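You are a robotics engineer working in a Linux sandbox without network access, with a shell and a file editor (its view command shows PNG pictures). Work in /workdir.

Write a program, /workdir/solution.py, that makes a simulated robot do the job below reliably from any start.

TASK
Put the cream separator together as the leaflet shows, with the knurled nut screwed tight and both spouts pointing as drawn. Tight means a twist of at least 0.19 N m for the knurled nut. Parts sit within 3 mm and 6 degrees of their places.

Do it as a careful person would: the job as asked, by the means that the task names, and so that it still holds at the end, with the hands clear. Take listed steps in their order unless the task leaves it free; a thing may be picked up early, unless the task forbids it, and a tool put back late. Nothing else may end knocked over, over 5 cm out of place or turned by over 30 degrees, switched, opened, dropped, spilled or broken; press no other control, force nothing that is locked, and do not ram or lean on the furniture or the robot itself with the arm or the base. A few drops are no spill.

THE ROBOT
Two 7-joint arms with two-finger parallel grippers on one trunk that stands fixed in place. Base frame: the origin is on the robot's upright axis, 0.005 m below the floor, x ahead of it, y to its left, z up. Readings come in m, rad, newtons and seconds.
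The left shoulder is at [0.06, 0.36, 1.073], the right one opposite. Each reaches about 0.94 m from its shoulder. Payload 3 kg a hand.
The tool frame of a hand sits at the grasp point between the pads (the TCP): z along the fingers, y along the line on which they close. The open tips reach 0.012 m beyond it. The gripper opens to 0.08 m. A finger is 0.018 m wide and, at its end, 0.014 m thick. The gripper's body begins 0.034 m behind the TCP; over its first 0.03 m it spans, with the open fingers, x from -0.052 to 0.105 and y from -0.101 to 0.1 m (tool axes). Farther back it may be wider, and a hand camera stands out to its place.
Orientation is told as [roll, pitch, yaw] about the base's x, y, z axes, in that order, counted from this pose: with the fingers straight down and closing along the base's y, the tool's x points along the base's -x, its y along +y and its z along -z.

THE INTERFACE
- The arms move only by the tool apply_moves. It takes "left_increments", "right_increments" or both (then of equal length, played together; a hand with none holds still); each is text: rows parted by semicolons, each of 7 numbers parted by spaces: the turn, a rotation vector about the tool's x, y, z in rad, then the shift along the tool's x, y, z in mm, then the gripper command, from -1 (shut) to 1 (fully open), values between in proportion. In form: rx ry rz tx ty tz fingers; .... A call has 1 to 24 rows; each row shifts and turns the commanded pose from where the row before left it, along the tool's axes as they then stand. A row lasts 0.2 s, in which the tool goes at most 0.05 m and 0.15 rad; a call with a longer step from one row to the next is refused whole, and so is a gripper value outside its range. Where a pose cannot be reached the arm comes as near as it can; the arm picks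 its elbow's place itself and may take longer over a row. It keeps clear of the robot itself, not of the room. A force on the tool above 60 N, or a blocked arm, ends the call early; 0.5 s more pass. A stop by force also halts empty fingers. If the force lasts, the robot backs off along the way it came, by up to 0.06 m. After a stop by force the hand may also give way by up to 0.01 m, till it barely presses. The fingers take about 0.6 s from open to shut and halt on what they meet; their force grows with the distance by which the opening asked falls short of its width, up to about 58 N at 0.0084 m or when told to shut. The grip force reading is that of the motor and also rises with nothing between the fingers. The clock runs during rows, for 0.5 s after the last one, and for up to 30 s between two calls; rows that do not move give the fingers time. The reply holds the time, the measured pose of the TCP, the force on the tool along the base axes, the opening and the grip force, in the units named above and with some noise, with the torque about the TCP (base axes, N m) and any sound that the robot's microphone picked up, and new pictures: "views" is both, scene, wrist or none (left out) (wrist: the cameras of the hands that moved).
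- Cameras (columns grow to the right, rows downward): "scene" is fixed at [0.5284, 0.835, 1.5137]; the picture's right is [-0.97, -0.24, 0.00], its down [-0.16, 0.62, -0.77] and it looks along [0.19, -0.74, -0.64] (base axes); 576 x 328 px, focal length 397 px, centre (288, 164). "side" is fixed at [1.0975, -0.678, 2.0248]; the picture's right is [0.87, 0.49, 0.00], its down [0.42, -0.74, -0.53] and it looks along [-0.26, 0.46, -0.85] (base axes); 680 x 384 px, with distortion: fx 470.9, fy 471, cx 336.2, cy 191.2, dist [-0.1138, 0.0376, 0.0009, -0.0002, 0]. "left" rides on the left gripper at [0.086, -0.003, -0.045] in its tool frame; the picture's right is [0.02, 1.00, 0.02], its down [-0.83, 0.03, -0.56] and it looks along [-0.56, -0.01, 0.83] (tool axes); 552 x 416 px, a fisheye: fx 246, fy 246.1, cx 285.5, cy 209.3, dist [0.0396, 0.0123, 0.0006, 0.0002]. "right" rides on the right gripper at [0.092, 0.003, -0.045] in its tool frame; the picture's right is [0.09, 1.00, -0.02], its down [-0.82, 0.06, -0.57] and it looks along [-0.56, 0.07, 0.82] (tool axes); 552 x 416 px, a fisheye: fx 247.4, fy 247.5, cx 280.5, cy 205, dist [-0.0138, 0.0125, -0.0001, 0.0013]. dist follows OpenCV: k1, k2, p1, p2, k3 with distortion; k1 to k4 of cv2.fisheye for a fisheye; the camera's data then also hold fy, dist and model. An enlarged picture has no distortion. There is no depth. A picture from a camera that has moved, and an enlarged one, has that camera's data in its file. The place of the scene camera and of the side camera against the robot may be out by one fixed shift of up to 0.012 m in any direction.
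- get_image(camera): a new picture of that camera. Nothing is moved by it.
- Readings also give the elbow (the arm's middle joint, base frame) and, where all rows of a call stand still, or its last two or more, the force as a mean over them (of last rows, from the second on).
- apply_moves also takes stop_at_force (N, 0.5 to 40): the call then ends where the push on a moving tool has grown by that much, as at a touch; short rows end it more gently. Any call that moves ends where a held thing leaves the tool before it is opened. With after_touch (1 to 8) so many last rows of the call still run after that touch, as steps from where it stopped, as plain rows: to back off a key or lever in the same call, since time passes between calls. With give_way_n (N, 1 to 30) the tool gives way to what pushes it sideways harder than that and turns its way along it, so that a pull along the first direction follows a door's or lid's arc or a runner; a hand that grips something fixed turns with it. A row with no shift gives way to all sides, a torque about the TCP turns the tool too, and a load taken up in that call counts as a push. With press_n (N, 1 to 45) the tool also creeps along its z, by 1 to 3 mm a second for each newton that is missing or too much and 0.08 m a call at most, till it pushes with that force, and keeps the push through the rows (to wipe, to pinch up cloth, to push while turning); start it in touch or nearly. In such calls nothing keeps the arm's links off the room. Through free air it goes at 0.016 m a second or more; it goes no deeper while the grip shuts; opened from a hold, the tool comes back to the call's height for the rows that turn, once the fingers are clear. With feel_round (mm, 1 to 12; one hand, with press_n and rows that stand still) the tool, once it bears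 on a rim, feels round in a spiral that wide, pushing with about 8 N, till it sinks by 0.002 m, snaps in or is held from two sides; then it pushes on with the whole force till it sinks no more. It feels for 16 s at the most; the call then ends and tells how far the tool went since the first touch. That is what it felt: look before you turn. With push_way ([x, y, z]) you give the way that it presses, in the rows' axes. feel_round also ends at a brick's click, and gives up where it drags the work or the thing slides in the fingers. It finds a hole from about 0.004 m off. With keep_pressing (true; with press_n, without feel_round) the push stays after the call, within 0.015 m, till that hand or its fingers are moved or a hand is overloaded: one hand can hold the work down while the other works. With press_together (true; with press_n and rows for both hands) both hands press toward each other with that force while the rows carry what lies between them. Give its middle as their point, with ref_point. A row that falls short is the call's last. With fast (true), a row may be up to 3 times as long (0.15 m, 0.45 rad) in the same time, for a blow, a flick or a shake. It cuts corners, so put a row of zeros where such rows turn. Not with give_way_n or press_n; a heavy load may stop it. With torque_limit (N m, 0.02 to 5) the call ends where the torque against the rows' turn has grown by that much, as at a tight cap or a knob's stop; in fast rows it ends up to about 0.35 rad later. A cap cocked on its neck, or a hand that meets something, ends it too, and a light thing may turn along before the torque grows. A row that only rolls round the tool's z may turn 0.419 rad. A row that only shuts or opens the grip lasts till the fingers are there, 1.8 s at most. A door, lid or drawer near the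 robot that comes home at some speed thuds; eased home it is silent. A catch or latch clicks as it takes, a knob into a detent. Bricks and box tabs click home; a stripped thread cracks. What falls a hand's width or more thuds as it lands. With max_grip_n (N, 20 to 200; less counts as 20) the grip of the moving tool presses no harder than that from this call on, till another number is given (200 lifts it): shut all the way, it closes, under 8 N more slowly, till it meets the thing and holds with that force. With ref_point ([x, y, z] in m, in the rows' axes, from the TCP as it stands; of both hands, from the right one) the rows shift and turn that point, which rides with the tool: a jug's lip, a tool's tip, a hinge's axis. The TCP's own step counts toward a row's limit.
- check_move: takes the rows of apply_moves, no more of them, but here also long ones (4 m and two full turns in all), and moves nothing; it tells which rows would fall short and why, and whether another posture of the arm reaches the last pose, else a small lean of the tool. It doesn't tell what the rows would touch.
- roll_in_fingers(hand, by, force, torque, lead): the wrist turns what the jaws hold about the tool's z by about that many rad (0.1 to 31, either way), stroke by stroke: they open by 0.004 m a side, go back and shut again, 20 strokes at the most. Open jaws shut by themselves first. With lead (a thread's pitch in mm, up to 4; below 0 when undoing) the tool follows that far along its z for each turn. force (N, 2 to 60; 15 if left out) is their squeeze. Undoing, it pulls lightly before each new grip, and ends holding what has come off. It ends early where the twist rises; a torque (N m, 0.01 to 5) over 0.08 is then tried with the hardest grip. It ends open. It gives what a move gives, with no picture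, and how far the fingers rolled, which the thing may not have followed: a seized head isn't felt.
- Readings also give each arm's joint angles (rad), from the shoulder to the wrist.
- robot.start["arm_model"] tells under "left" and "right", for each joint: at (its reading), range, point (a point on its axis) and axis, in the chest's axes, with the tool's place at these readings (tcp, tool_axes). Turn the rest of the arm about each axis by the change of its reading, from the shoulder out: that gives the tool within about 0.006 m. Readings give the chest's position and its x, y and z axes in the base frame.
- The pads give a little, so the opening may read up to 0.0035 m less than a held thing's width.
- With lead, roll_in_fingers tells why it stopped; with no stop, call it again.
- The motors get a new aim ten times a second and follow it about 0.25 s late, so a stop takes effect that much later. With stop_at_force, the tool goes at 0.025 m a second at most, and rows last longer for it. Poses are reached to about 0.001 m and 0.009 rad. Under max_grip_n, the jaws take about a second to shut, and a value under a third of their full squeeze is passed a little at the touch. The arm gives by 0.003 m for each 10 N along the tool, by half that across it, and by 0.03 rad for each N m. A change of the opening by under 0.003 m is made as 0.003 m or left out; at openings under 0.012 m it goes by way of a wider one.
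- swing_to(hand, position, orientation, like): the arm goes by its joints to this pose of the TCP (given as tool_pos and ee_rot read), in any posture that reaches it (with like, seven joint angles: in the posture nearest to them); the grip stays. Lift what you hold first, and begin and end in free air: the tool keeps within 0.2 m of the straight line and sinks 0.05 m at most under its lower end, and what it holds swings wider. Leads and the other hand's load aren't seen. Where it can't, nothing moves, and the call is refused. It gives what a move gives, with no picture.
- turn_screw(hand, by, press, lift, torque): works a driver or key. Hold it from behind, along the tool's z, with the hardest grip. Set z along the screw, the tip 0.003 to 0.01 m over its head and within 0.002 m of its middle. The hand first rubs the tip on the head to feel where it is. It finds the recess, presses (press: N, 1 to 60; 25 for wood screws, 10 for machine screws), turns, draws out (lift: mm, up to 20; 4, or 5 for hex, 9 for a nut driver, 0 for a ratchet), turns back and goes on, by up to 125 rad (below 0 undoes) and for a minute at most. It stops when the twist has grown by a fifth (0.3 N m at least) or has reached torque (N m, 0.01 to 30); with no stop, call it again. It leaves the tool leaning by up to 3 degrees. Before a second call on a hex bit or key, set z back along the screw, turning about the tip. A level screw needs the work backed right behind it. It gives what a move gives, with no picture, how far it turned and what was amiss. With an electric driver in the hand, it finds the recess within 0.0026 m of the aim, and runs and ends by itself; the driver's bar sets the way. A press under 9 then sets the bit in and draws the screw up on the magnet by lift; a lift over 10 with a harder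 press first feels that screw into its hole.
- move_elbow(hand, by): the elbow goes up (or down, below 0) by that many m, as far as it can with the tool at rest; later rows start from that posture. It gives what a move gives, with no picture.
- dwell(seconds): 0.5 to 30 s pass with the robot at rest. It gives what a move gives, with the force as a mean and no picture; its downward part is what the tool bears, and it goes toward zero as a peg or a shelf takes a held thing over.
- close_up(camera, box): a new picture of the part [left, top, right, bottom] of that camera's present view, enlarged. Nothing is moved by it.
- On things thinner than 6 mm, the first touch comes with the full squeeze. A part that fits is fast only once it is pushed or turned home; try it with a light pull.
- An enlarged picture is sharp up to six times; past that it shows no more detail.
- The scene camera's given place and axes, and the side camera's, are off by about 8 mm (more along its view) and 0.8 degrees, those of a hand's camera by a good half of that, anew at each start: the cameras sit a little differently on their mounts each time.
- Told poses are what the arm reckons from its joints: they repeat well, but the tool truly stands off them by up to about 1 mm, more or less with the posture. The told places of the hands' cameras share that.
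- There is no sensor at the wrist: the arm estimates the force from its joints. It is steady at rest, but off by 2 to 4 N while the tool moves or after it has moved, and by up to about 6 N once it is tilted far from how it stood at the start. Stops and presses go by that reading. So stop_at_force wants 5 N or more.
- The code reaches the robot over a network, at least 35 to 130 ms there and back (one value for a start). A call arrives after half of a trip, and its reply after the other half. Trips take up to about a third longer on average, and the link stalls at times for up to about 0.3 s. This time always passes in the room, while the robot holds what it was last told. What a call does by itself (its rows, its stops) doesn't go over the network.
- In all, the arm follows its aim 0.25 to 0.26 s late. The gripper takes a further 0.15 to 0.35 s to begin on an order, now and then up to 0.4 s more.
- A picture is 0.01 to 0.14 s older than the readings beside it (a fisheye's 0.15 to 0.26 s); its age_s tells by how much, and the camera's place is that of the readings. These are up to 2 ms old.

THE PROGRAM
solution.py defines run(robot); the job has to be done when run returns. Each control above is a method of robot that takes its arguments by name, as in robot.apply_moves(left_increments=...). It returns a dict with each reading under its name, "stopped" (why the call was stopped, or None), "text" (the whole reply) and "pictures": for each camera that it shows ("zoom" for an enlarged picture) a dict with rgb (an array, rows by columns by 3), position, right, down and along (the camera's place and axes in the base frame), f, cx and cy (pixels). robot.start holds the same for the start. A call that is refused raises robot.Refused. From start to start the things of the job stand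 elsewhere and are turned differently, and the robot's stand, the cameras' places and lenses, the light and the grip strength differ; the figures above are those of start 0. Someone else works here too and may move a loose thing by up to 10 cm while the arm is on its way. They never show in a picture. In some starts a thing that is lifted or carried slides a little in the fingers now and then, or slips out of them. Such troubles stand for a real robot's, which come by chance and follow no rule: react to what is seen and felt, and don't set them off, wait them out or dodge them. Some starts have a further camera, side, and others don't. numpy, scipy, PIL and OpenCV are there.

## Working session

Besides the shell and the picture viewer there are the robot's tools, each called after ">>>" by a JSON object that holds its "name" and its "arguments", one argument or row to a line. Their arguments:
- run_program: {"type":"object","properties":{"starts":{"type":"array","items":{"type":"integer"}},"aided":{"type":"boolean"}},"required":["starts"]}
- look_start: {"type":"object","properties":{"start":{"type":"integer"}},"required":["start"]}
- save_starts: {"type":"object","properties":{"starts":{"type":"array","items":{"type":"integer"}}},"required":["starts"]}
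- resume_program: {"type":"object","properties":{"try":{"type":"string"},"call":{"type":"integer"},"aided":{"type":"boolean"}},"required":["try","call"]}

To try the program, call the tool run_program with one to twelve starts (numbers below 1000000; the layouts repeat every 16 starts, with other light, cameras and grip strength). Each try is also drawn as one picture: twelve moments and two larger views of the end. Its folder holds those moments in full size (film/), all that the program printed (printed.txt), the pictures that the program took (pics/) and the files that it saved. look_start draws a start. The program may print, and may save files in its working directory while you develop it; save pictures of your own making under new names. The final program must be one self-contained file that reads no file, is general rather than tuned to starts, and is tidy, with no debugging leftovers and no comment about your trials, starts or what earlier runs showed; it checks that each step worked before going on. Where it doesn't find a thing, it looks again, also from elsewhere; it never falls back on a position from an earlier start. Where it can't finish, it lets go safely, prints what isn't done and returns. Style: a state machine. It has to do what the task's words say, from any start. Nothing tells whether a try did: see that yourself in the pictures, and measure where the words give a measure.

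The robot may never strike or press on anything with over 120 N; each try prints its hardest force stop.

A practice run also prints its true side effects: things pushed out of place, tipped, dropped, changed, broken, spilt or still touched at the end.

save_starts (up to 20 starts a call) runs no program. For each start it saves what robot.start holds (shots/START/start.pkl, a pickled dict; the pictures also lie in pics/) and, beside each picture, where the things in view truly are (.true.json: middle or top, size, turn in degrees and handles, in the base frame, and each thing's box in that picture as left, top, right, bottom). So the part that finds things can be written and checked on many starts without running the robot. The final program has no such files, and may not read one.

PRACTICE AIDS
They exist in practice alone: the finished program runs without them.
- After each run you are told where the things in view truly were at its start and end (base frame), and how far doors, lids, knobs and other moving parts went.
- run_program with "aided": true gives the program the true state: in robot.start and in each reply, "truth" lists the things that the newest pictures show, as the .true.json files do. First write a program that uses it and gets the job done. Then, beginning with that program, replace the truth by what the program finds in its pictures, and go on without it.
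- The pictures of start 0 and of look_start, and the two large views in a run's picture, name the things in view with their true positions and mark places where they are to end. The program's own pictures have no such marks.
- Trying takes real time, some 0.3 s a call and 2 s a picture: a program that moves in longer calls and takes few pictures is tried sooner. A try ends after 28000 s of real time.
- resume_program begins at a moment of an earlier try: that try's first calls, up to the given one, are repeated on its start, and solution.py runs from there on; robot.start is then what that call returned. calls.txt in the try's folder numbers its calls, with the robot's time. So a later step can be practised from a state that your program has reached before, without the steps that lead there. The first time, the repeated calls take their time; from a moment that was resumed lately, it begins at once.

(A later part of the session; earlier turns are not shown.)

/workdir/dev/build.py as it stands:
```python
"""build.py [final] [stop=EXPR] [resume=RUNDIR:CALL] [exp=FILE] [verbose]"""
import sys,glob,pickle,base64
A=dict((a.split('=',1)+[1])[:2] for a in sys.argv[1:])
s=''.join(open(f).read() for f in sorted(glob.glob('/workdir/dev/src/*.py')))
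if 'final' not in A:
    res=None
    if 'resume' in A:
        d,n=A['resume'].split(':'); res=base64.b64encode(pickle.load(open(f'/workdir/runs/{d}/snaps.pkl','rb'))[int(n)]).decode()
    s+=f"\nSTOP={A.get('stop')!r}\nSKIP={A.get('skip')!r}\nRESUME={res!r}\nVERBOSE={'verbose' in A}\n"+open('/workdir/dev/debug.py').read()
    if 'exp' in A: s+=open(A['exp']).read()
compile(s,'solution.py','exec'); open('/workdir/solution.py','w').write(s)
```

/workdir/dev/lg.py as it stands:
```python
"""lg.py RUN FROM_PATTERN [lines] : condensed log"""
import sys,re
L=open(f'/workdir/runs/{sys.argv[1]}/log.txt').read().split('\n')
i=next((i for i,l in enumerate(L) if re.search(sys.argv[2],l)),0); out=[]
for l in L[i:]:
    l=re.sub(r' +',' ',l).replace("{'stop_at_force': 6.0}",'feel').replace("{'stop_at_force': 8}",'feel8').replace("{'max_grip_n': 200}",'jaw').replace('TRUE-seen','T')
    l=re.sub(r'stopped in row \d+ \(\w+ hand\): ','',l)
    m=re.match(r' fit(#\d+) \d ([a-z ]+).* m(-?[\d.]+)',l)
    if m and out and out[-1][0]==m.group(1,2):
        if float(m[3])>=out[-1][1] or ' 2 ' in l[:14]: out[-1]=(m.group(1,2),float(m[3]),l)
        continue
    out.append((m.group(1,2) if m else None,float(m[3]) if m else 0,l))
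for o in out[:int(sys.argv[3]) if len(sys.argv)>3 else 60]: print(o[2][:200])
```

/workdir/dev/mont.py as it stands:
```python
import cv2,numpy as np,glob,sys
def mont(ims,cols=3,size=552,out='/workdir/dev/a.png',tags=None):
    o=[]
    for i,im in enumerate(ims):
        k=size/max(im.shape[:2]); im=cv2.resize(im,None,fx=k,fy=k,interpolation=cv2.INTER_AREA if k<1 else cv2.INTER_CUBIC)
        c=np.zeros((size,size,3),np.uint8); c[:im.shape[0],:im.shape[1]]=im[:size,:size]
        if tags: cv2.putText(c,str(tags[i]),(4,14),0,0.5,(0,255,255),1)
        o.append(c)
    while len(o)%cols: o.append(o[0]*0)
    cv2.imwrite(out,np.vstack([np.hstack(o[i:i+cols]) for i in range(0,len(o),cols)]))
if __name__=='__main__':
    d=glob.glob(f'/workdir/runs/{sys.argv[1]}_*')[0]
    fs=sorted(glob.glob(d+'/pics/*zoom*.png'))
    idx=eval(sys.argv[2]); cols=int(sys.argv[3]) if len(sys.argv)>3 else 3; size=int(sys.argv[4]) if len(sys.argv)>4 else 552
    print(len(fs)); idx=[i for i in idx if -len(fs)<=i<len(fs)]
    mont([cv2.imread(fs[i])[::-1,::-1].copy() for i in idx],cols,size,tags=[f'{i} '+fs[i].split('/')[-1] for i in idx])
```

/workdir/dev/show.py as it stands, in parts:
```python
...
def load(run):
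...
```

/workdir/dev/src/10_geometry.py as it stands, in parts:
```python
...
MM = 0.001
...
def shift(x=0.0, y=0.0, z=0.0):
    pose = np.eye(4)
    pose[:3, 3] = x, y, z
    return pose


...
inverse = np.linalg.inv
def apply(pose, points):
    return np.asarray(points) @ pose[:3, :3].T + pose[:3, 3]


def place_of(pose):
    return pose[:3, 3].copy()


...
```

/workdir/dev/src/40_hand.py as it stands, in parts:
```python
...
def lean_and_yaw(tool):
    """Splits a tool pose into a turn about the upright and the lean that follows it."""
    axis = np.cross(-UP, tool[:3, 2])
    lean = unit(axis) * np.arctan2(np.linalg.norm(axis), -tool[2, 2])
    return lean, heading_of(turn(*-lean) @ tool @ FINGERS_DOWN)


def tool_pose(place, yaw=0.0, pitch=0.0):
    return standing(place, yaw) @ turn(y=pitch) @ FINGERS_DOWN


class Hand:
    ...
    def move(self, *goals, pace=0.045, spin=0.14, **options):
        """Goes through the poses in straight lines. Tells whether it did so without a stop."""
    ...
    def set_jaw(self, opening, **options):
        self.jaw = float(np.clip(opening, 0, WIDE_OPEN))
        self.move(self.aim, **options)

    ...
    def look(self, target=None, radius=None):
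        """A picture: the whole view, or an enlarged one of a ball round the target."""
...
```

```bash
cd /workdir/dev; for s in 20 21 23; do echo == $s; python3 lg.py 036_start$s "choose bowl b" 30 | grep -v "^@" | sed '/PRINT/q' | cut -c1-170; done
```

```text
== 20
 grip right yaw 135 lean 0.00 reach 0.027 room 0.032
 fit#79 1 bowl bottom [ 801.2 -149. 730.8] h0.0 t0.0 m0.78 T [0.8 0. 0.1] yaw -74.0 tilt 0 z [0.731, 0.801]
 fit#81 2 bowl bottom [ 801.3 -149. 730.6] h0.0 t0.0 m0.71 T [0.7 0. 0.2] yaw -74.0 tilt 0 z [0.731, 0.801]
 #85 feel8 [ 801.4 -149.1 784.7] F [0.3, 0.8, 0.7] Tz 0.11 o 0.0352 0.0 
 #86 {'max_grip_n': 40} [ 801.6 -148.9 785. ] F [-0.2, 0.2, 0.4] Tz 0.15 o 0.0179 37.3 
 #87 {'stop_at_force': 25} [ 801.4 -149.2 815. ] F [-1.0, 0.1, -3.2] Tz -0.29 o 0.0179 36.7 
 fit#89 1 bowl bottom [724.2 -35.1 838.1] h11.5 t0.5 m0.71 T [ 1.1 -0. -0.3] yaw -63.0 tilt 0 z [0.838, 0.909]
 fit#90 1 base [723.4 -35.2 730.6] h0.0 t0.0 m0.66 
 in hand: shift [ 0.4 -0.1 0.3] turn [-0. 0.2 -0.4]
 #92 {'stop_at_force': 6} [723.4 -35.3 865.6] F [-0.2, -0.2, 0.1] Tz -0.01 o 0.0179 37.1 touch
 #93 {'stop_at_force': 14} [723.5 -35.3 865.6] F [-0.8, -0.2, 0.3] Tz -0.01 o 0.0179 36.6 touch
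 #96 {'stop_at_force': 14} [723.4 -35.4 865.4] F [-0.1, 0.9, -0.5] Tz 0.08 o 0.0179 36.9 touch
 #100 {'stop_at_force': 14} [723.5 -35.2 864.8] F [0.1, 0.4, 0.4] Tz 0.06 o 0.0179 36.7 touch
 #107 {'stop_at_force': 14} [723.7 -35.1 853.7] F [0.2, 0.1, -0.2] Tz -0.02 o 0.0181 37.2 
 #108 jaw [723.6 -35.1 853.7] F [0.2, -0.1, -0.2] Tz 0.0 o 0.0181 0.1 
 #109 {'stop_at_force': 25} [723. -34.3 902.2] F [0.5, 0.1, -2.4] Tz -0.02 o 0.0181 0.1 
 fit#111 1 bowl bottom [737. -37.7 804.7] h-18.2 t9.8 m0.13 T [-11.5 -26.3 106.6] yaw -97.0 tilt 0 z [0.91, 0.981]
 fit#113 2 bowl bottom [723.9 -35.4 799.4] h-18.7 t0.2 m-0.01 T [-22.8 -5.7 111.4] yaw -177.0 tilt 1 z [0.91, 0.981]
 fit#115 1 bowl bottom [731.6 -31.5 797.9] h-19.6 t4.7 m0.12 T [-51.9 -15.1 113.1] yaw -137.0 tilt 0 z [0.911, 0.982]
PRINT check: the bowl bottom isn't seen on its seat
== 21
 grip right yaw 135 lean 0.00 reach 0.104 room 0.031
 fit#71 1 bowl bottom [ 751.3 -285.6 748.9] h0.0 t0.0 m0.72 T [-0.3 0.6 -0.1] yaw -137.0 tilt 0 z [0.749, 0.817]
 fit#73 2 bowl bottom [ 751.3 -285.5 748.9] h0.0 t0.0 m0.69 T [-0.3 0.5 -0.1] yaw -137.0 tilt 0 z [0.749, 0.817]
 #78 feel8 [ 751.4 -285.1 801.6] F [0.2, 2.0, 0.3] Tz 0.03 o 0.0346 0.1 
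 #79 {'max_grip_n': 40} [ 751.4 -285.1 801.7] F [-1.6, 0.2, 0.4] Tz 0.11 o 0.0182 40.2 
 #80 {'stop_at_force': 25} [ 750.7 -285.5 831.4] F [-0.4, -0.9, -3.1] Tz -0.09 o 0.0182 40.1 
 fit#82 1 bowl bottom [ 679.6 -191.8 853.4] h15.0 t0.3 m0.68 T [0.5 0.7 0.5] yaw -122.0 tilt 0 z [0.853, 0.922]
 fit#83 1 base [ 679.9 -191.5 748.9] h0.0 t0.0 m0.65 
 in hand: shift [ 0.3 0.1 -0.2] turn [-0.3 0.3 0.1]
 #89 {'stop_at_force': 6} [ 680.3 -191.9 879.6] F [0.8, -0.4, -0.7] Tz 0.08 o 0.0182 40.2 touch
 #90 {'stop_at_force': 14} [ 680.3 -191.9 879.6] F [-0.3, 0.5, -0.5] Tz 0.14 o 0.0182 40.6 touch
 #93 {'stop_at_force': 14} [ 680.4 -191.7 879.7] F [0.6, 0.4, 0.1] Tz 0.04 o 0.0182 40.0 touch
 #98 {'stop_at_force': 14} [ 680.3 -191.8 879.8] F [-0.6, -0.6, 1.0] Tz 0.15 o 0.0182 40.1 touch
 #105 {'stop_at_force': 14} [ 680.3 -191.9 879.6] F [-0.3, 1.2, -0.5] Tz -0.03 o 0.0182 39.9 touch
 #112 {'stop_at_force': 14} [ 680.1 -191.9 868.8] F [1.0, -0.2, -0.7] Tz 0.13 o 0.0182 40.7 
 #113 jaw [ 677.2 -192.8 868.1] F [-8.1, -2.6, 1.4] Tz -0.24 o 0.0291 0.1 
 #114 {'stop_at_force': 25} [ 679.4 -191.7 918. ] F [0.0, 1.3, -0.1] Tz -0.09 o 0.0304 0.0 
 fit#116 1 bowl bottom [ 669.4 -188.6 813.2] h-22.1 t7.7 m0.11 T [ 44.2 -21.6 106.9] yaw -171.0 tilt 1 z [0.919, 0.989]
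 fit#118 2 bowl bottom [ 679.9 -191.3 815.9] h-25.1 t0.2 m0.04 T [-10.9 -40.8 103.9] yaw 109.0 tilt 1 z [0.919, 0.989]
 fit#120 1 bowl bottom [ 674.3 -182.1 812.2] h-33.6 t4.2 m0.11 T [ 23.7 -45.4 107.7] yaw 149.0 tilt 1 z [0.919, 0.989]
PRINT check: the bowl bottom isn't seen on its seat
== 23
 grip right yaw 7 lean 0.07 reach 0.013 room 0.043
 fit#81 1 bowl bottom [ 855.8 -279. 736.4] h0.0 t0.0 m0.80 T [0.2 0. 0.2] yaw -91.0 tilt 0 z [0.737, 0.81]
 fit#83 2 bowl bottom [ 855.7 -279.1 736.4] h0.0 t0.0 m0.72 T [0.3 0.1 0.2] yaw -91.0 tilt 0 z [0.737, 0.81]
 #87 feel8 [ 855.8 -279.7 792.6] F [0.5, 1.3, 1.5] Tz 0.13 o 0.0357 0.0 
 #88 {'max_grip_n': 40} [ 855.8 -279.5 792.8] F [1.1, 0.1, 2.1] Tz -0.01 o 0.0195 40.7 
 #89 {'stop_at_force': 25} [ 854.7 -279.5 821.9] F [0.0, 0.4, -0.1] Tz -0.14 o 0.0195 40.7 
 fit#91 1 bowl bottom [ 733.4 -119.6 846.7] h16.3 t0.4 m0.79 T [ 0.3 -0.4 0.9] yaw -74.0 tilt 0 z [0.847, 0.92]
 fit#92 1 base [ 734.1 -119.5 736.4] h0.0 t0.0 m0.69 
 in hand: shift [-0.2 0. 0.6] turn [-0.1 0.3 0.2]
 #95 {'stop_at_force': 6} [ 733.3 -119.7 876.4] F [-0.4, 0.5, 1.1] Tz 0.01 o 0.0195 40.8 touch
 #96 {'stop_at_force': 14} [ 733.5 -119.7 876.4] F [0.5, 0.0, 1.9] Tz 0.01 o 0.0195 41.3 touch
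 #99 {'stop_at_force': 14} [ 733.7 -119.8 875.9] F [1.0, 1.0, 1.0] Tz 0.01 o 0.0195 41.1 touch
 #106 {'stop_at_force': 14} [ 733.9 -119.8 875.9] F [-0.5, 0.6, 1.7] Tz -0.07 o 0.0195 40.7 touch
 #113 {'stop_at_force': 14} [ 733.4 -120. 864.1] F [0.8, 1.2, -0.5] Tz 0.14 o 0.0195 40.8 
 #114 jaw [ 732.6 -119. 863.9] F [-2.7, 2.7, 0.8] Tz 0.14 o 0.0309 0.1 
 #115 {'stop_at_force': 25} [ 733.4 -120.3 913. ] F [-1.2, 0.6, -0.2] Tz 0.04 o 0.0315 0.1 
 fit#117 1 bowl bottom [ 726.8 -115.1 812.5] h44.1 t7.2 m0.16 T [ 2.7 -39.7 90.3] yaw -44.0 tilt 4 z [0.9, 0.978]
 fit#119 2 bowl bottom [ 734.2 -119.4 807.3] h45.8 t0.8 m0.01 T [-437.7 67.4 -397.7] yaw -106.0 tilt 114 z [0.398, 0.493]
 #120 {} [ 706.1 -112.2 959.2] F [0.2, 1.7, 0.5] Tz 0.0 o 0.0801 0.1 heard: thud
 fit#121 1 bowl bottom [ 734.5 -109.9 807. ] h42.2 t3.8 m0.11 T [-544.9 125.4 -761.3] yaw 152.0 tilt 0 z [0.046, 0.119]
PRINT check: the bowl bottom isn't seen on its seat
```

```bash
cd /workdir/dev; grep -A3 'Shape("bowl bottom' src_v1/20* src_v2/20* src_v3/20* | cut -c1-170; for d in ../runs/0*; do f=$d/log.txt; [ -f $f ] && grep -q "let_go bowl bottom" $f && echo $(basename $d) $(grep -m1 "true scale" $f | cut -c12-16) $(grep -A1 "choose bowl bottom" $f | grep grip | tail -1 | cut -c10-35) $(grep -A4 -m1 "take bowl bottom" $f | grep max_grip | grep -o " o .*" | cut -c1-15) n$(sed -n '/find_flats/,/let_go/p' $f | grep -c "14}") $(grep -A1 -m1 "let_go bowl bottom" $f | tail -1 | grep -o "F .*" | cut -c1-45); done
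```

```text
src_v1/20_shapes.py:        Shape("bowl bottom", "grey",
src_v1/20_shapes.py-              [(0, 0), (33, 0), (33, 18), (30, 18), (30, 8.4), (24, 8.4), (14, 21), (10, 21),
src_v1/20_shapes.py-               (10, 72.4), (8.8, 74), (5.8, 74), (5.8, 30), (0, 30)],
src_v1/20_shapes.py-              [circle(5.8, 74), circle(8.8, 74), circle(33, 18), circle(30, 18), circle(24, 8.4),
--
src_v2/20_shapes.py:        Shape("bowl bottom", "grey",
src_v2/20_shapes.py-              [(0, 0), (33, 0), (33, 18), (30, 18), (30, 8.4), (24, 8.4), (14, 21), (10, 21),
src_v2/20_shapes.py-               (10, 72.4), (8.8, 74), (5.8, 74), (5.8, 30), (0, 30)],
src_v2/20_shapes.py-              [circle(5.8, 74), circle(8.8, 74), circle(33, 18), circle(30, 18), circle(24, 8.4),
--
src_v3/20_shapes.py:        Shape("bowl bottom", "grey",
src_v3/20_shapes.py-              [(0, 0), (33, 0), (33, 18), (30, 18), (30, 8.4), (24, 8.4), (14, 21), (10, 21),
src_v3/20_shapes.py-               (10, 72.4), (8.8, 74), (5.8, 74), (5.8, 30), (0, 30)],
src_v3/20_shapes.py-              [circle(5.8, 74), circle(8.8, 74), circle(33, 18), circle(30, 18), circle(24, 8.4),
010_start0 0.997 right yaw 0 lean 0.00 reac o 0.0199 34.7 n0
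021_start0 0.997 right yaw 23 lean 0.00 rea o 0.0185 35.0 n0 F [2.1, -0.5, 0.1] Tz 0.16 o 0.0315 0.1
021_start1 1.050 right yaw 15 lean 0.00 rea o 0.021 38.2 n0 F [0.7, 0.6, 1.4] Tz -0.06 o 0.033 0.1
021_start5 0.923 right yaw 15 lean 0.00 rea o 0.0175 37.9 n0 F [-1.8, 1.6, -0.8] Tz 0.1 o 0.031 0.1
021_start7 0.983 right yaw 7 lean 0.07 reac o 0.0194 40.2 n0 F [-0.2, -0.4, 1.5] Tz 0.05 o 0.0311 0.1
023_start0 0.997 right yaw 38 lean 0.00 rea o 0.0198 34.4 n0 F [0.2, -1.3, 1.7] Tz 0.13 o 0.0319 0.0
023_start5 0.923 right yaw 23 lean 0.30 rea o 0.0168 38.2 n8 F [5.7, -3.3, -3.5] Tz -0.14 o 0.0297 0.0
023_start7 0.983 right yaw 7 lean 0.07 reac o 0.0194 40.5 n4 F [0.3, 0.6, 0.6] Tz 0.03 o 0.0315 0.1
032_start0 0.997 right yaw 158 lean 0.00 re o 0.0185 34.6 n0 F [1.7, -0.6, 1.5] Tz 0.19 o 0.0324 0.0
032_start1 1.050 right yaw 38 lean 0.00 rea o 0.0196 38.4 n4 F [-0.2, 0.7, 1.3] Tz 0.01 o 0.0335 0.1
032_start10 1.063 right yaw 15 lean 0.60 rea o 0.0203 41.6 n6 F [1.6, 0.6, 0.9] Tz 0.16 o 0.0335 0.1
032_start4 0.953 right yaw 0 lean 0.00 reac o 0.0182 41.3 n3 F [0.5, 0.4, 1.9] Tz 0.07 o 0.0308 0.0
034_start16 0.997 right yaw 68 lean 0.00 rea o 0.0186 35.8 n0 F [-0.9, -0.1, 1.2] Tz 0.0 o 0.0323 0.1
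034_start18 1.073 left yaw 165 lean 0.45 rea o 0.0211 39.4 n0 F [-1.5, -1.4, -0.9] Tz 0.11 o 0.033 0.1
034_start19 0.953 right yaw 82 lean 0.00 rea o 0.0189 40.0 n0 F [0.6, -0.9, 1.4] Tz 0.11 o 0.0311 0.1
034_start22 0.923 right yaw 23 lean 0.30 rea o 0.018 36.2 n3 F [-0.1, -0.2, 0.7] Tz -0.08 o 0.0307 0.0
034_start23 0.983 right yaw 7 lean 0.07 reac o 0.0195 40.8 n4 F [0.3, 1.6, 1.9] Tz 0.15 o 0.0315 0.0
034_start24 1.080 right yaw 22 lean 0.22 rea o 0.0214 37.0 n2 F [1.9, -1.3, -0.6] Tz 0.13 o 0.0334 0.0
036_start17 1.050 right yaw -15 lean 0.00 re o 0.02 43.7 n4 F [-3.6, -1.2, 2.9] Tz -0.07 o 0.0328 0.1
036_start18 1.073 right yaw 7 lean 0.45 reac o 0.0198 40.4 n4 F [0.2, 0.1, 0.2] Tz -0.02 o 0.0337 0.0
036_start19 0.953 right yaw 142 lean 0.00 re o 0.0178 41.0 n0 F [-0.1, 0.2, 1.1] Tz 0.07 o 0.0308 0.1
036_start20 0.953 right yaw 135 lean 0.00 re o 0.0179 37.3 n4 F [0.2, -0.1, -0.2] Tz 0.0 o 0.0181 0.1
036_start21 0.923 right yaw 135 lean 0.00 re o 0.0182 40.2 n5 F [-8.1, -2.6, 1.4] Tz -0.24 o 0.0291 0.1
036_start23 0.983 right yaw 7 lean 0.07 reac o 0.0195 40.7 n4 F [-2.7, 2.7, 0.8] Tz 0.14 o 0.0309 0.1
036_start25 0.983 right yaw 23 lean 0.45 rea o 0.0184 40.0 n0 F [-0.9, 1.5, -0.5] Tz 0.14 o 0.0316 0.1
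036_start26 1.063 right yaw 15 lean 0.60 rea o 0.0203 40.0 n6 F [0.0, 1.2, -0.7] Tz 0.25 o 0.033 0.0
```

```bash
cd /workdir/dev; for f in x1 x2 x3 x4 e4 e5 e6; do echo "## $f"; head -c 1300 $f.py; done
```

```text
## x1
def experiment(job, spy, w=4.2, lean=0.44, rr=27.0, hh=22.5):
    hand, part, grip = job.hand, job.part, job.grip
    bowl=job.built[1]
    def tr():
        for t in spy.last:
            if t['name']=='rubber ring': log('   ring in tool', apply(inverse(hand.pose),t['centre'])*1e3, 'in bowl', (t['centre']-place_of(bowl.pose))*1e3,'top-c', round(t['top_z']-t['centre'][2],4), 'open', hand.opening, hand.reply['right_grip_force'])
    centre = standing(place_of(part.pose), np.radians(-6))
    tool = centre @ shift(y=-0.0265, z=TIP-0.001) @ FINGERS_DOWN
    hand.jaw=0.016
    hand.move(shift(z=0.02)@tool, max_grip_n=200)
    hand.settle(shift(z=0.01)@tool)
    assert hand.feel_to(tool, 8)
    hand.set_jaw(w*MM)
    hand.rise(0.025,pace=0.005)
    hand.rise(0.15,pace=0.03)
    end = standing(place_of(bowl.pose), 0.0) @ shift(y=-rr*MM, z=hh*MM) @ turn(x=lean) @ shift(z=TIP) @ FINGERS_DOWN
    hand.move(shift(z=0.08)@end,pace=0.03)
    hand.look(apply(hand.pose,(0,0.025,0.015)),0.045); tr()
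    hand.settle(shift(y=-0.003,z=0.065)@end,(0,0,TIP))
    assert hand.feel_to(shift(y=-0.003,z=0.006)@end,6,0.004)
    CUR['dump'](job,'lower'); log('call',spy.n)
    assert hand.feel_to(end,6)
    hand.settle(end,(0,0,TIP))
    hand.look(apply(bowl.drawing,UP*25),0.045); tr()
    hand.set_jaw(0.009## x2
def experiment(job, spy):
    hand, part, grip = job.hand, job.part, job.grip
    def tr():
        hand.look(place_of(hand.pose),0.04)
        log('   ', [(t['yaw'], t['foot_top_z']) for t in spy.last if t['name'] in ('knurled nut','bowl bottom')])
    for i,tq in enumerate((0.05,0.1,0.15,0.2,0.26,0.32,0.4,0.5,0.65,0.8,1.0)):
        r=hand.read(spy.roll_in_fingers(hand='right', by=12.0 if i==0 else 3.0, force=20, torque=tq, lead=1.5))
        tr()
        if 'crack' in r['text']: break
## x3
def experiment(job, spy):
    state=job.find_base
    while not (state.__name__=='lower' and job.step.shape is HOOD): state=job.advance(state)
    CUR['dump'](job,'lower'); log('@%d'%spy.n)
    hand, part, grip = job.hand, job.part, job.grip
    def tool_at(h,x=0,y=0): return shift(x*MM,y*MM)@job.tool_at(h)
    def where(): return (place_of(hand.pose@grip.held)-place_of(job.goal))/job.size
    hand.settle(tool_at(149),place_of(grip.held))
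    hand.feel_to(tool_at(104),pace=0.004)
    for r in (0,.7,1.5):
        for x,y in ((r,0),(0,r),(-r,0),(0,-r))[:4 if r else 1]:
            hand.settle(tool_at(104,x,y),place_of(grip.held)); row=[where()]
            hand.feel_to(tool_at(85,x,y)); row.append(where())
            if where()[2]>87 and x:
                hand.feel_to(tool_at(85,x,y),14); row+=['14N',where()]
            if where()[2]>87:
                t=spy.clock; hand.press_down(10,2,feel_round=3); row+=['round',where(),round(spy.clock-t,1)]
            log('ROW',x,y,*row)
            hand.move(shift(z=(104-where()[2])*job.size)@hand.aim,pace=0.01)
## x4
def experiment(job, spy):
    hand=job.hand
    def plug(tag):
        hand.look(place_of(job.goal)+UP*0.21,0.04)
        log('PLUG',tag,[(t['centre'],t['tilt'],t['yaw'],t['foot_top_z']) for t in spy.last if t['name'] in('tap plug','milk tank','float')])
    plug('touch'); a=hand.aim
    hand.feel_to(shift(z=-0.008)@a,15,0.002); plug('15')
    hand.move(*[hand.aim]*8,press_n=30); plug('30')
    hand.aim=hand.pose
    job.release(0.024); hand.rise(0.06)
    job.view_of(place_of(job.goal)+UP*0.215,0.2,0.03,0,0.3)
    b=standing(place_of(job.built[0].pose),job.heading)
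    for y in (0.0,0.08): job.view_of(place_of(b@shift(0.28,y,0.04)),0.25,0.06)
## e4
def run(robot):
    g=Rig(robot); h='left'; X=np.array([0.58,0.1,1.15])
    S=down(1.0,-1.5); m=g.mount['right']
    g.go(h,[0.55,0.3,1.15])
    g.go('right',X-S@(m['position']+0.27*m['along']),S); g.show('right')
    for n,C,r,z,yaw,op,rad in (('bowl',(.596,.047),0,.060,0,.05,.045),('milk',(.6364,.349),.0532,.046,1.57,.04,.07),('chamber',(.856,.061),.0514,.053,1.2,.03,.07),('tank',(.849,.412),.0833,.070,1.57,.03,.1)):
        C=np.array(C+(.745,)); off=np.array([-np.sin(yaw)*r,np.cos(yaw)*r,z]); P=C+off
        g.grip[h]=op/.04-1
        g.go(h,P+[0,0,.15],down(yaw)); g.go(h,P+[0,0,.03],down(yaw)); g.go(h,P,down(yaw),stop_at_force=8); g.show(h,n+' at %s'%P.round(4))
        g.fingers(h,0); g.show(h,'shut')
        g.zoom(h,C+[0,0,.03],rad*1.2,n+' shut')
        g.go(h,P+[0,0,.12],down(yaw),step=.02); g.note(robot.dwell(seconds=1)); g.show(h,'lifted')
        g.zoom(h,C+[0,0,.15],rad*1.2,n+' held')
        g.go(h,X+off,down(yaw)); g.show(h,'shown')
        z=g.zoom('right',X+[0,0,.015],rad,n+' under'); print([t for t in z['truth'] if t['centre'][2]>1])
        g.go(h,P+[0,0,.12],down(yaw)); g.go(h,P+[0,0,.01],down(yaw));g.go(h,P-[0,0,.002],down(yaw),stop_at_force=6); g.show(h,'down')
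        g.fingers(h,op); g.go(h,P+[0,0,.15])
    g.grip[h]=-.5
    g.go(h,X,down(1.0)); g.zoom('r## e5
def err(g,h,P,S,tag):
    Q,R=g.pose(h); print(tag,((Q-P)*1e3).round(1),(Rot.from_matrix(R@S.T).as_rotvec()*1e3).round(0),g.st[h+'_wrist_force'],g.st[h+'_torque'],(g.st['stopped'] or '')[:70])
def run(robot):
    g=Rig(robot); h='left'; S=down(0)
    g.go('right',[0.5,-0.4,1.1])
    P=np.array([.596,.0475,.85])
    for i in range(4): g.go(h,P,S); err(g,h,P,S,'same')
    g.note(robot.dwell(seconds=1)); err(g,h,P,S,'dwell')
    g.note(robot.dwell(seconds=2)); err(g,h,P,S,'dwell')
    for i in range(5): P=P-[0,0,.009]; g.go(h,P,S,step=.005); err(g,h,P,S,'down')
    g.fingers(h,0); err(g,h,P,S,'shut')
    g.go(h,P+[0,0,.12],S)
    A=np.array([.7252,-.0032,.745+.06])
    for z in (.12,.11,.1,.095,.09): P=A+[0,0,z]; g.go(h,P,S,step=.02); err(g,h,P,S,'over')
    P=A+[0,0,.069]
    for k in range(8):
        S=down(k*.14)
        if k: g.go(h,g.pose(h)[0]+[0,0,.004],S)
        g.go(h,P,S,step=.001,stop_at_force=6); err(g,h,P,S,'try')
        if g.pose(h)[0][2]<P[2]+.003: break
    g.zoom(h,A+[0,0,.03],.06)
    g.fingers(h,.06); r=g.go(h,P+[0,0,.08],S); g.zoom(h,A+[0,0,.03],.06); print(g.truth['bowl bottom']); print(r['text'][-400:])
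## e6
def run(robot):
    g=Rig(robot)
    for h,xy in (('left',(.72,.2)),('right',(.6,-.1))):
        g.grip[h]=-.95; g.go(h,[*xy,.9],down(1.57*(h=='right'))); g.go(h,[*xy,.775]); g.go(h,[*xy,.745],step=.002,stop_at_force=6); g.show(h,'table'); g.go(h,[*xy,1.0]); 
        g.go(h,[.675,-.003,.9]);g.go(h,[.675,-.003,.85]); g.go(h,[.675,-.003,.815],step=.002,stop_at_force=6); g.show(h,'rim'); g.go(h,[.675,-.003,1.0]);g.grip[h]=1; g.go(h,[.55,.35*np.sign(xy[1]),1.1],down(0))
    h='right'
    for n,X,rad,vs in (('plug',(.648,-.453,.80),.055,((.873,-.5),(-.698,-.5),(.873,.5))),('cream',(.895,-.26,.765),.09,((-.262,-.6),(-.262,-.05))),('base',(.725,-.003,.79),.1,((0,-.6),))):
        for yaw,t in vs:
            g.go(h,*g.view(h,X,.33,yaw,t)); g.note(robot.dwell(seconds=.5)); g.zoom(h,X,rad,n)
    X=np.array([0.58,0.1,1.15]); m=g.mount['right']
    g.go(h,[.5,-.3,1.15]); S=down(1.2,-0.98); g.go('right',X+[0,0,.06]-S@(m['position']+0.5*m['along']),S)
    for yaw in (1.2,1.2-1.5708,1.2-3.1416):
        g.go('left',X,down(yaw)); g.note(robot.dwell(seconds=.5)); z=g.zoom('right',X+[0,0,.06],.15,'hand'); z['other']=g.pose('left')
    g.dump()
```

```bash
cd /workdir/dev; python3 - <<'E'
import cv2,glob,numpy as np
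from show import *
from mont import mont
ims=[];tags=[]
for run,ns in (('036_start20',[81,89,111]),('036_start21',[73,82,116])):
    for r in load(run):
        if r['n'] in ns and 'file' in r: ims.append(cv2.imread(r['file'])[::-1,::-1].copy()); tags.append(run[4:]+' %d'%r['n'])
mont(ims,3,480,tags=tags)
E
```

```text
(no output)
```

View /workdir/dev/a.png

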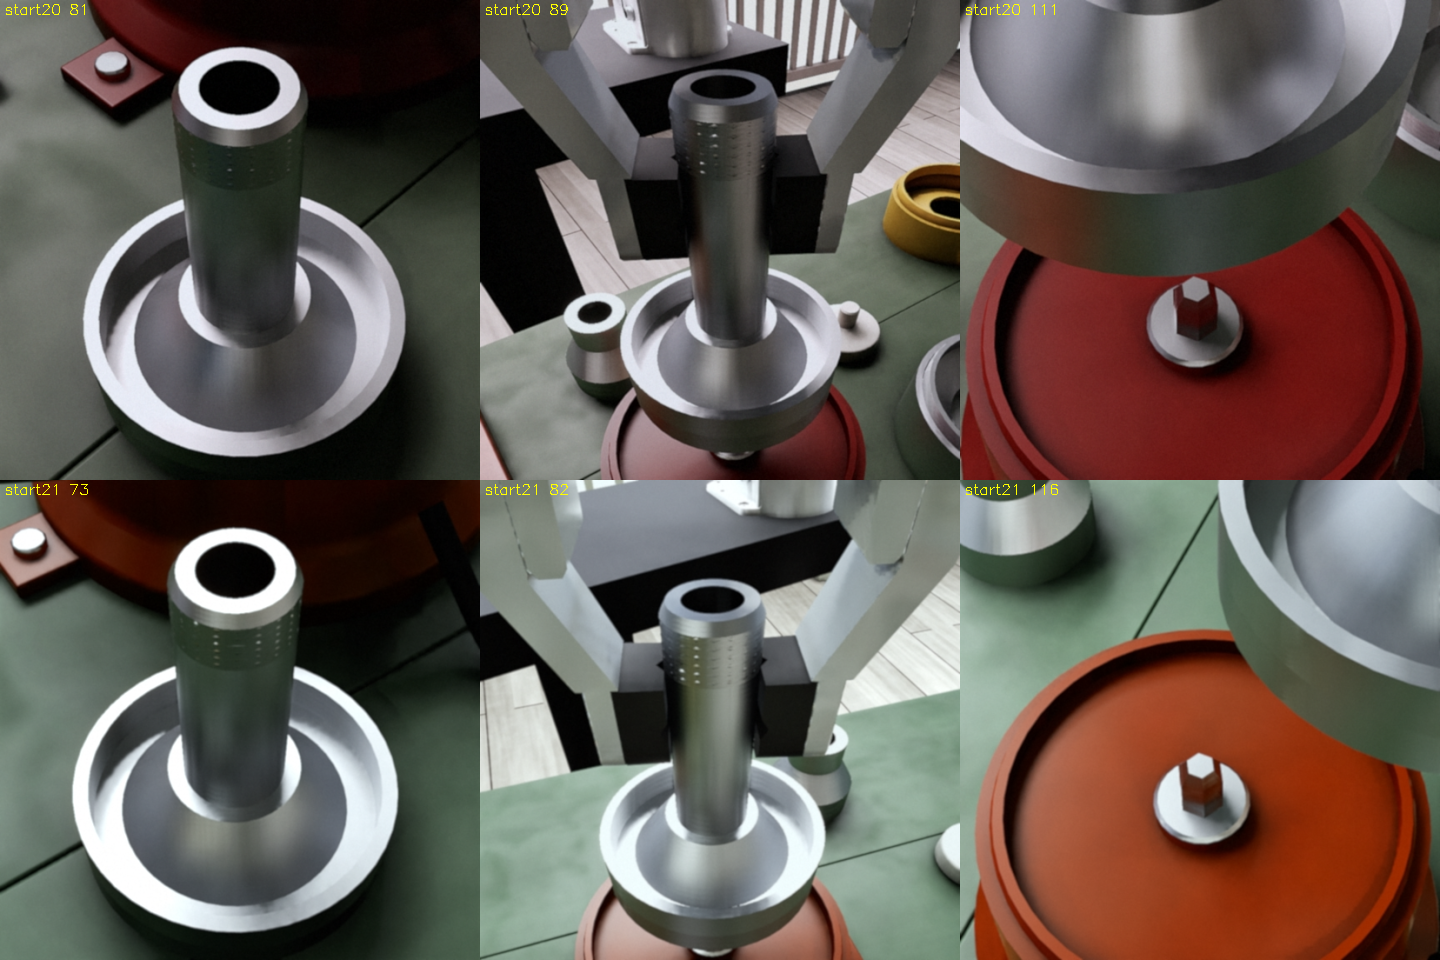

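```bash
cd /workdir; cat > solution.py <<'E'
def run(robot):
    def show(r): print([round(x*1e3,1) for x in r['right_tool_pos']], r['right_wrist_force'], r['right_opening'], r['right_grip_force'])
    show(robot.start)
    show(robot.apply_moves(right_increments="0 0 0 0 0 0 -0.2; 0 0 0 0 0 0 -0.2"))
    show(robot.apply_moves(right_increments=";".join(["0 0 0 0 0 -5 -0.2"]*8), stop_at_force=25))
E
```

```text
(no output)
```

>>> {"name": "resume_program", "arguments": {
  "try": "036_start20",
  "call": 107
}}

```text
start 20: the program ran to its end; ended at 202 s after 2 calls; force stops 0; side effects: sep bowl is still touched; picture: runs/037_start20/film.png
truly, at the start (base frame, m): bowl bottom middle [0.802, -0.149, 0.766], turned -74.0 degrees; rubber ring middle [0.659, -0.235, 0.751]; cone disc middle [0.592, -0.162, 0.756], turned -86.0 degrees; cone disc middle [0.59, -0.234, 0.756], turned 134.0 degrees; cone disc middle [0.588, -0.305, 0.756], turned 61.0 degrees; cone disc middle [0.587, -0.377, 0.756], turned 67.0 degrees; top disc middle [0.661, -0.164, 0.763], turned -118.0 degrees; bowl hood middle [0.596, -0.041, 0.754], turned -68.0 degrees; milk spout middle [0.864, -0.318, 0.755], turned -55.0 degrees; cream spout middle [0.645, 0.304, 0.748], turned 57.0 degrees; float chamber middle [0.786, 0.108, 0.753], turned -65.0 degrees; float middle [0.67, 0.101, 0.745], turned -91.0 degrees; milk tank middle [0.783, 0.288, 0.768], turned -94.0 degrees; tap plug middle [0.658, -0.359, 0.779], turned 159.0 degrees; knurled nut middle [0.647, -0.301, 0.746], turned -72.0 degrees; drying board middle [0.624, -0.27, 0.748], turned -91.0 degrees
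truly, at the end (base frame, m): bowl bottom middle [0.724, -0.035, 0.874], turned -93.0 degrees; rubber ring middle [0.659, -0.235, 0.751]; cone disc middle [0.592, -0.162, 0.756], turned -86.0 degrees; cone disc middle [0.59, -0.234, 0.756], turned 134.0 degrees; cone disc middle [0.588, -0.305, 0.756], turned 61.0 degrees; cone disc middle [0.587, -0.377, 0.756], turned 67.0 degrees; top disc middle [0.661, -0.164, 0.763], turned -118.0 degrees; bowl hood middle [0.596, -0.041, 0.754], turned -68.0 degrees; milk spout middle [0.864, -0.318, 0.755], turned -55.0 degrees; cream spout middle [0.645, 0.304, 0.748], turned 57.0 degrees; float chamber middle [0.786, 0.108, 0.753], turned -65.0 degrees; float middle [0.67, 0.101, 0.745], turned -91.0 degrees; milk tank middle [0.783, 0.288, 0.768], turned -94.0 degrees; tap plug middle [0.658, -0.359, 0.779], turned 159.0 degrees; knurled nut middle [0.647, -0.301, 0.746], turned -72.0 degrees; drying board middle [0.624, -0.27, 0.748], turned -91.0 degrees
[723.6, -35.1, 853.5] [0.2, 0.1, -0.2] 0.0181 36.8
[723.5, -35.1, 853.5] [0.3, 0.0, -0.2] 0.0181 0.1
[723.2, -34.8, 892.5] [-0.3, -0.6, -2.7] 0.0181 0.1
```

>>> {"name": "resume_program", "arguments": {
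  "try": "036_start20",
  "call": 106
}}

```text
start 20: the program ran to its end; ended at 199 s after 2 calls; force stops 0; side effects: sep bowl is still touched; picture: runs/038_start20/film.png
truly, at the start (base frame, m): bowl bottom middle [0.802, -0.149, 0.766], turned -74.0 degrees; rubber ring middle [0.659, -0.235, 0.751]; cone disc middle [0.592, -0.162, 0.756], turned -86.0 degrees; cone disc middle [0.59, -0.234, 0.756], turned 134.0 degrees; cone disc middle [0.588, -0.305, 0.756], turned 61.0 degrees; cone disc middle [0.587, -0.377, 0.756], turned 67.0 degrees; top disc middle [0.661, -0.164, 0.763], turned -118.0 degrees; bowl hood middle [0.596, -0.041, 0.754], turned -68.0 degrees; milk spout middle [0.864, -0.318, 0.755], turned -55.0 degrees; cream spout middle [0.645, 0.304, 0.748], turned 57.0 degrees; float chamber middle [0.786, 0.108, 0.753], turned -65.0 degrees; float middle [0.67, 0.101, 0.745], turned -91.0 degrees; milk tank middle [0.783, 0.288, 0.768], turned -94.0 degrees; tap plug middle [0.658, -0.359, 0.779], turned 159.0 degrees; knurled nut middle [0.647, -0.301, 0.746], turned -72.0 degrees; drying board middle [0.624, -0.27, 0.748], turned -91.0 degrees
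truly, at the end (base frame, m): bowl bottom middle [0.723, -0.035, 0.89], turned -93.0 degrees; rubber ring middle [0.659, -0.235, 0.751]; cone disc middle [0.592, -0.162, 0.756], turned -86.0 degrees; cone disc middle [0.59, -0.234, 0.756], turned 134.0 degrees; cone disc middle [0.588, -0.305, 0.756], turned 61.0 degrees; cone disc middle [0.587, -0.377, 0.756], turned 67.0 degrees; top disc middle [0.661, -0.164, 0.763], turned -118.0 degrees; bowl hood middle [0.596, -0.041, 0.754], turned -68.0 degrees; milk spout middle [0.864, -0.318, 0.755], turned -55.0 degrees; cream spout middle [0.645, 0.304, 0.748], turned 57.0 degrees; float chamber middle [0.786, 0.108, 0.753], turned -65.0 degrees; float middle [0.67, 0.101, 0.745], turned -91.0 degrees; milk tank middle [0.783, 0.288, 0.768], turned -94.0 degrees; tap plug middle [0.658, -0.359, 0.779], turned 159.0 degrees; knurled nut middle [0.647, -0.301, 0.746], turned -72.0 degrees; drying board middle [0.624, -0.27, 0.748], turned -91.0 degrees
[722.7, -34.6, 868.7] [-0.4, 0.6, -1.5] 0.0179 36.8
[722.7, -34.6, 868.3] [-0.3, 0.5, -1.5] 0.0181 0.1
[723.0, -34.8, 908.7] [-1.1, 1.0, -1.7] 0.0181 0.1
```

>>> {"name": "resume_program", "arguments": {
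  "try": "036_start21",
  "call": 89
}}

```text
start 21: the program ran to its end; ended at 161 s after 2 calls; force stops 0; side effects: sep bowl is still touched; picture: runs/039_start21/film.png
truly, at the start (base frame, m): bowl bottom middle [0.751, -0.285, 0.783], turned -137.0 degrees; rubber ring middle [0.551, -0.433, 0.768]; cone disc middle [0.496, -0.358, 0.774], turned -102.0 degrees; cone disc middle [0.489, -0.427, 0.774], turned -109.0 degrees; cone disc middle [0.482, -0.496, 0.774], turned -102.0 degrees; cone disc middle [0.475, -0.565, 0.774], turned 77.0 degrees; top disc middle [0.562, -0.364, 0.78], turned -168.0 degrees; bowl hood middle [0.592, -0.056, 0.772], turned -100.0 degrees; milk spout middle [0.66, 0.17, 0.773], turned -125.0 degrees; cream spout middle [0.781, -0.479, 0.766], turned 54.0 degrees; float chamber middle [0.844, 0.001, 0.77], turned -124.0 degrees; float middle [0.695, -0.008, 0.763], turned -90.0 degrees; milk tank middle [0.843, 0.18, 0.785], turned -91.0 degrees; tap plug middle [0.568, -0.562, 0.796], turned 147.0 degrees; knurled nut middle [0.54, -0.514, 0.764], turned -92.0 degrees; drying board middle [0.519, -0.465, 0.766], turned -96.0 degrees
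truly, at the end (base frame, m): bowl bottom middle [0.683, -0.186, 0.9], turned -122.0 degrees; rubber ring middle [0.551, -0.433, 0.768]; cone disc middle [0.496, -0.358, 0.774], turned -102.0 degrees; cone disc middle [0.489, -0.427, 0.774], turned -109.0 degrees; cone disc middle [0.482, -0.496, 0.774], turned -102.0 degrees; cone disc middle [0.475, -0.565, 0.774], turned 77.0 degrees; top disc middle [0.562, -0.364, 0.78], turned -168.0 degrees; bowl hood middle [0.592, -0.056, 0.772], turned -100.0 degrees; milk spout middle [0.66, 0.17, 0.773], turned -125.0 degrees; cream spout middle [0.781, -0.479, 0.766], turned 54.0 degrees; float chamber middle [0.844, 0.001, 0.77], turned -124.0 degrees; float middle [0.695, -0.008, 0.763], turned -90.0 degrees; milk tank middle [0.843, 0.18, 0.785], turned -91.0 degrees; tap plug middle [0.568, -0.562, 0.796], turned 147.0 degrees; knurled nut middle [0.54, -0.514, 0.764], turned -92.0 degrees; leaflet middle [0.996, -0.111, 0.877], turned -103.0 degrees
[680.2, -191.9, 879.7] [0.8, -0.4, -0.7] 0.0182 39.9
[679.8, -191.4, 879.3] [0.1, -0.4, -0.6] 0.032 0.1
[679.3, -191.9, 918.9] [-1.3, -0.3, -1.1] 0.0323 0.1
```

>>> {"name": "resume_program", "arguments": {
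  "try": "036_start21",
  "call": 79
}}

```text
start 21: the program ran to its end; ended at 149 s after 2 calls; force stops 0; side effects: sep bowl is still touched; picture: runs/040_start21/film.png
truly, at the start (base frame, m): bowl bottom middle [0.751, -0.285, 0.783], turned -137.0 degrees; rubber ring middle [0.551, -0.433, 0.768]; cone disc middle [0.496, -0.358, 0.774], turned -102.0 degrees; cone disc middle [0.489, -0.427, 0.774], turned -109.0 degrees; cone disc middle [0.482, -0.496, 0.774], turned -102.0 degrees; cone disc middle [0.475, -0.565, 0.774], turned 77.0 degrees; top disc middle [0.562, -0.364, 0.78], turned -168.0 degrees; bowl hood middle [0.592, -0.056, 0.772], turned -100.0 degrees; milk spout middle [0.66, 0.17, 0.773], turned -125.0 degrees; cream spout middle [0.781, -0.479, 0.766], turned 54.0 degrees; float chamber middle [0.844, 0.001, 0.77], turned -124.0 degrees; float middle [0.695, -0.008, 0.763], turned -90.0 degrees; milk tank middle [0.843, 0.18, 0.785], turned -91.0 degrees; tap plug middle [0.568, -0.562, 0.796], turned 147.0 degrees; knurled nut middle [0.54, -0.514, 0.764], turned -92.0 degrees; drying board middle [0.519, -0.465, 0.766], turned -96.0 degrees
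truly, at the end (base frame, m): bowl bottom middle [0.756, -0.281, 0.823], turned -137.0 degrees; rubber ring middle [0.551, -0.433, 0.768]; cone disc middle [0.496, -0.358, 0.774], turned -102.0 degrees; cone disc middle [0.489, -0.427, 0.774], turned -109.0 degrees; cone disc middle [0.482, -0.496, 0.774], turned -102.0 degrees; cone disc middle [0.475, -0.565, 0.774], turned 77.0 degrees; top disc middle [0.562, -0.364, 0.78], turned -168.0 degrees; bowl hood middle [0.592, -0.056, 0.772], turned -100.0 degrees; milk spout middle [0.66, 0.17, 0.773], turned -125.0 degrees; cream spout middle [0.781, -0.479, 0.766], turned 54.0 degrees; float chamber middle [0.844, 0.001, 0.77], turned -124.0 degrees; float middle [0.695, -0.008, 0.763], turned -90.0 degrees; milk tank middle [0.843, 0.18, 0.785], turned -91.0 degrees; tap plug middle [0.568, -0.562, 0.796], turned 147.0 degrees; knurled nut middle [0.54, -0.514, 0.764], turned -92.0 degrees; leaflet middle [0.996, -0.111, 0.877], turned -103.0 degrees
[751.1, -285.2, 801.6] [-1.6, 0.2, 0.4] 0.0182 40.4
[751.2, -285.2, 801.7] [-0.8, 0.2, 0.2] 0.0323 0.4
[750.8, -285.7, 841.5] [1.8, 1.8, -3.1] 0.0323 0.0
```

>>> {"name": "resume_program", "arguments": {
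  "try": "036_start20",
  "call": 86
}}

```text
start 20: the program ran to its end; ended at 173 s after 2 calls; force stops 0; side effects: sep bowl is still touched; picture: runs/041_start20/film.png
truly, at the start (base frame, m): bowl bottom middle [0.802, -0.149, 0.766], turned -74.0 degrees; rubber ring middle [0.659, -0.235, 0.751]; cone disc middle [0.592, -0.162, 0.756], turned -86.0 degrees; cone disc middle [0.59, -0.234, 0.756], turned 134.0 degrees; cone disc middle [0.588, -0.305, 0.756], turned 61.0 degrees; cone disc middle [0.587, -0.377, 0.756], turned 67.0 degrees; top disc middle [0.661, -0.164, 0.763], turned -118.0 degrees; bowl hood middle [0.596, -0.041, 0.754], turned -68.0 degrees; milk spout middle [0.864, -0.318, 0.755], turned -55.0 degrees; cream spout middle [0.645, 0.304, 0.748], turned 57.0 degrees; float chamber middle [0.786, 0.108, 0.753], turned -65.0 degrees; float middle [0.67, 0.101, 0.745], turned -91.0 degrees; milk tank middle [0.783, 0.288, 0.768], turned -94.0 degrees; tap plug middle [0.658, -0.359, 0.779], turned 159.0 degrees; knurled nut middle [0.647, -0.301, 0.746], turned -72.0 degrees; drying board middle [0.624, -0.27, 0.748], turned -91.0 degrees
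truly, at the end (base frame, m): bowl bottom middle [0.802, -0.15, 0.806], turned -74.0 degrees; rubber ring middle [0.659, -0.235, 0.751]; cone disc middle [0.592, -0.162, 0.756], turned -86.0 degrees; cone disc middle [0.59, -0.234, 0.756], turned 134.0 degrees; cone disc middle [0.588, -0.305, 0.756], turned 61.0 degrees; cone disc middle [0.587, -0.377, 0.756], turned 67.0 degrees; top disc middle [0.661, -0.164, 0.763], turned -118.0 degrees; bowl hood middle [0.596, -0.041, 0.754], turned -68.0 degrees; milk spout middle [0.864, -0.318, 0.755], turned -55.0 degrees; cream spout middle [0.645, 0.304, 0.748], turned 57.0 degrees; float chamber middle [0.786, 0.108, 0.753], turned -65.0 degrees; float middle [0.67, 0.101, 0.745], turned -91.0 degrees; milk tank middle [0.783, 0.288, 0.768], turned -94.0 degrees; tap plug middle [0.658, -0.359, 0.779], turned 159.0 degrees; knurled nut middle [0.647, -0.301, 0.746], turned -72.0 degrees; drying board middle [0.624, -0.27, 0.748], turned -91.0 degrees
[801.7, -148.6, 784.8] [-0.2, 0.2, 0.4] 0.0179 36.8
[801.7, -148.5, 784.8] [-0.2, 0.3, 0.4] 0.0181 0.1
[801.2, -149.7, 825.0] [-1.0, 0.0, -2.4] 0.0181 0.0
```

```bash
cd /workdir/dev; cat > x5.py <<'E'
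def experiment(job, spy):
    hand,part,grip=job.hand,job.part,job.grip; rng=np.random.default_rng(1); yaw=lean_and_yaw(grip.tool)[1]; C=place_of(grip.tool); z0=C[2]; byaw=0
    for dz,N in PLAN_:
        out=[]
        for i in range(N):
            tool=tool_pose((*C[:2],z0+dz*MM),yaw)
            hand.move(shift(0,0,.004)@tool,tool,pace=0.01)
            hand.set_jaw(0,max_grip_n=40); o=hand.opening
            hand.set_jaw(0.036,max_grip_n=200)
            hand.look(part.middle,0.04)
            t=[t for t in spy.last if t['name']=='bowl bottom'][0]; off=apply(inverse(hand.pose),t['centre'])*1e3
            out.append('%.0f:%.1f'%((t['yaw']-np.degrees(yaw)+22.5)%45-22.5,o*1e3))
            if abs(off[1])>4 or hand.opening<.03:
                print('dz',dz,*out,'HOOK',off,hand.opening); return
            C=np.array(t['centre'])+rng.normal(size=3)*.0005; yaw=lean_and_yaw(grip.tool)[1]+rng.uniform(-.4,.4)
        print('dz',dz,*out)
PLAN_=((-8,30),(0,30))
E
grep -n "@.* take bowl" ../runs/036_start2[013]/log.txt | head -3; python3 build.py resume=036_start20:81 exp=x5.py
```

```text
../runs/036_start20/log.txt:39:@81 t157 r219 take bowl bottom right
../runs/036_start21/log.txt:37:@73 t137 r192 take bowl bottom right
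../runs/036_start23/log.txt:38:@83 t160 r212 take bowl bottom right
```

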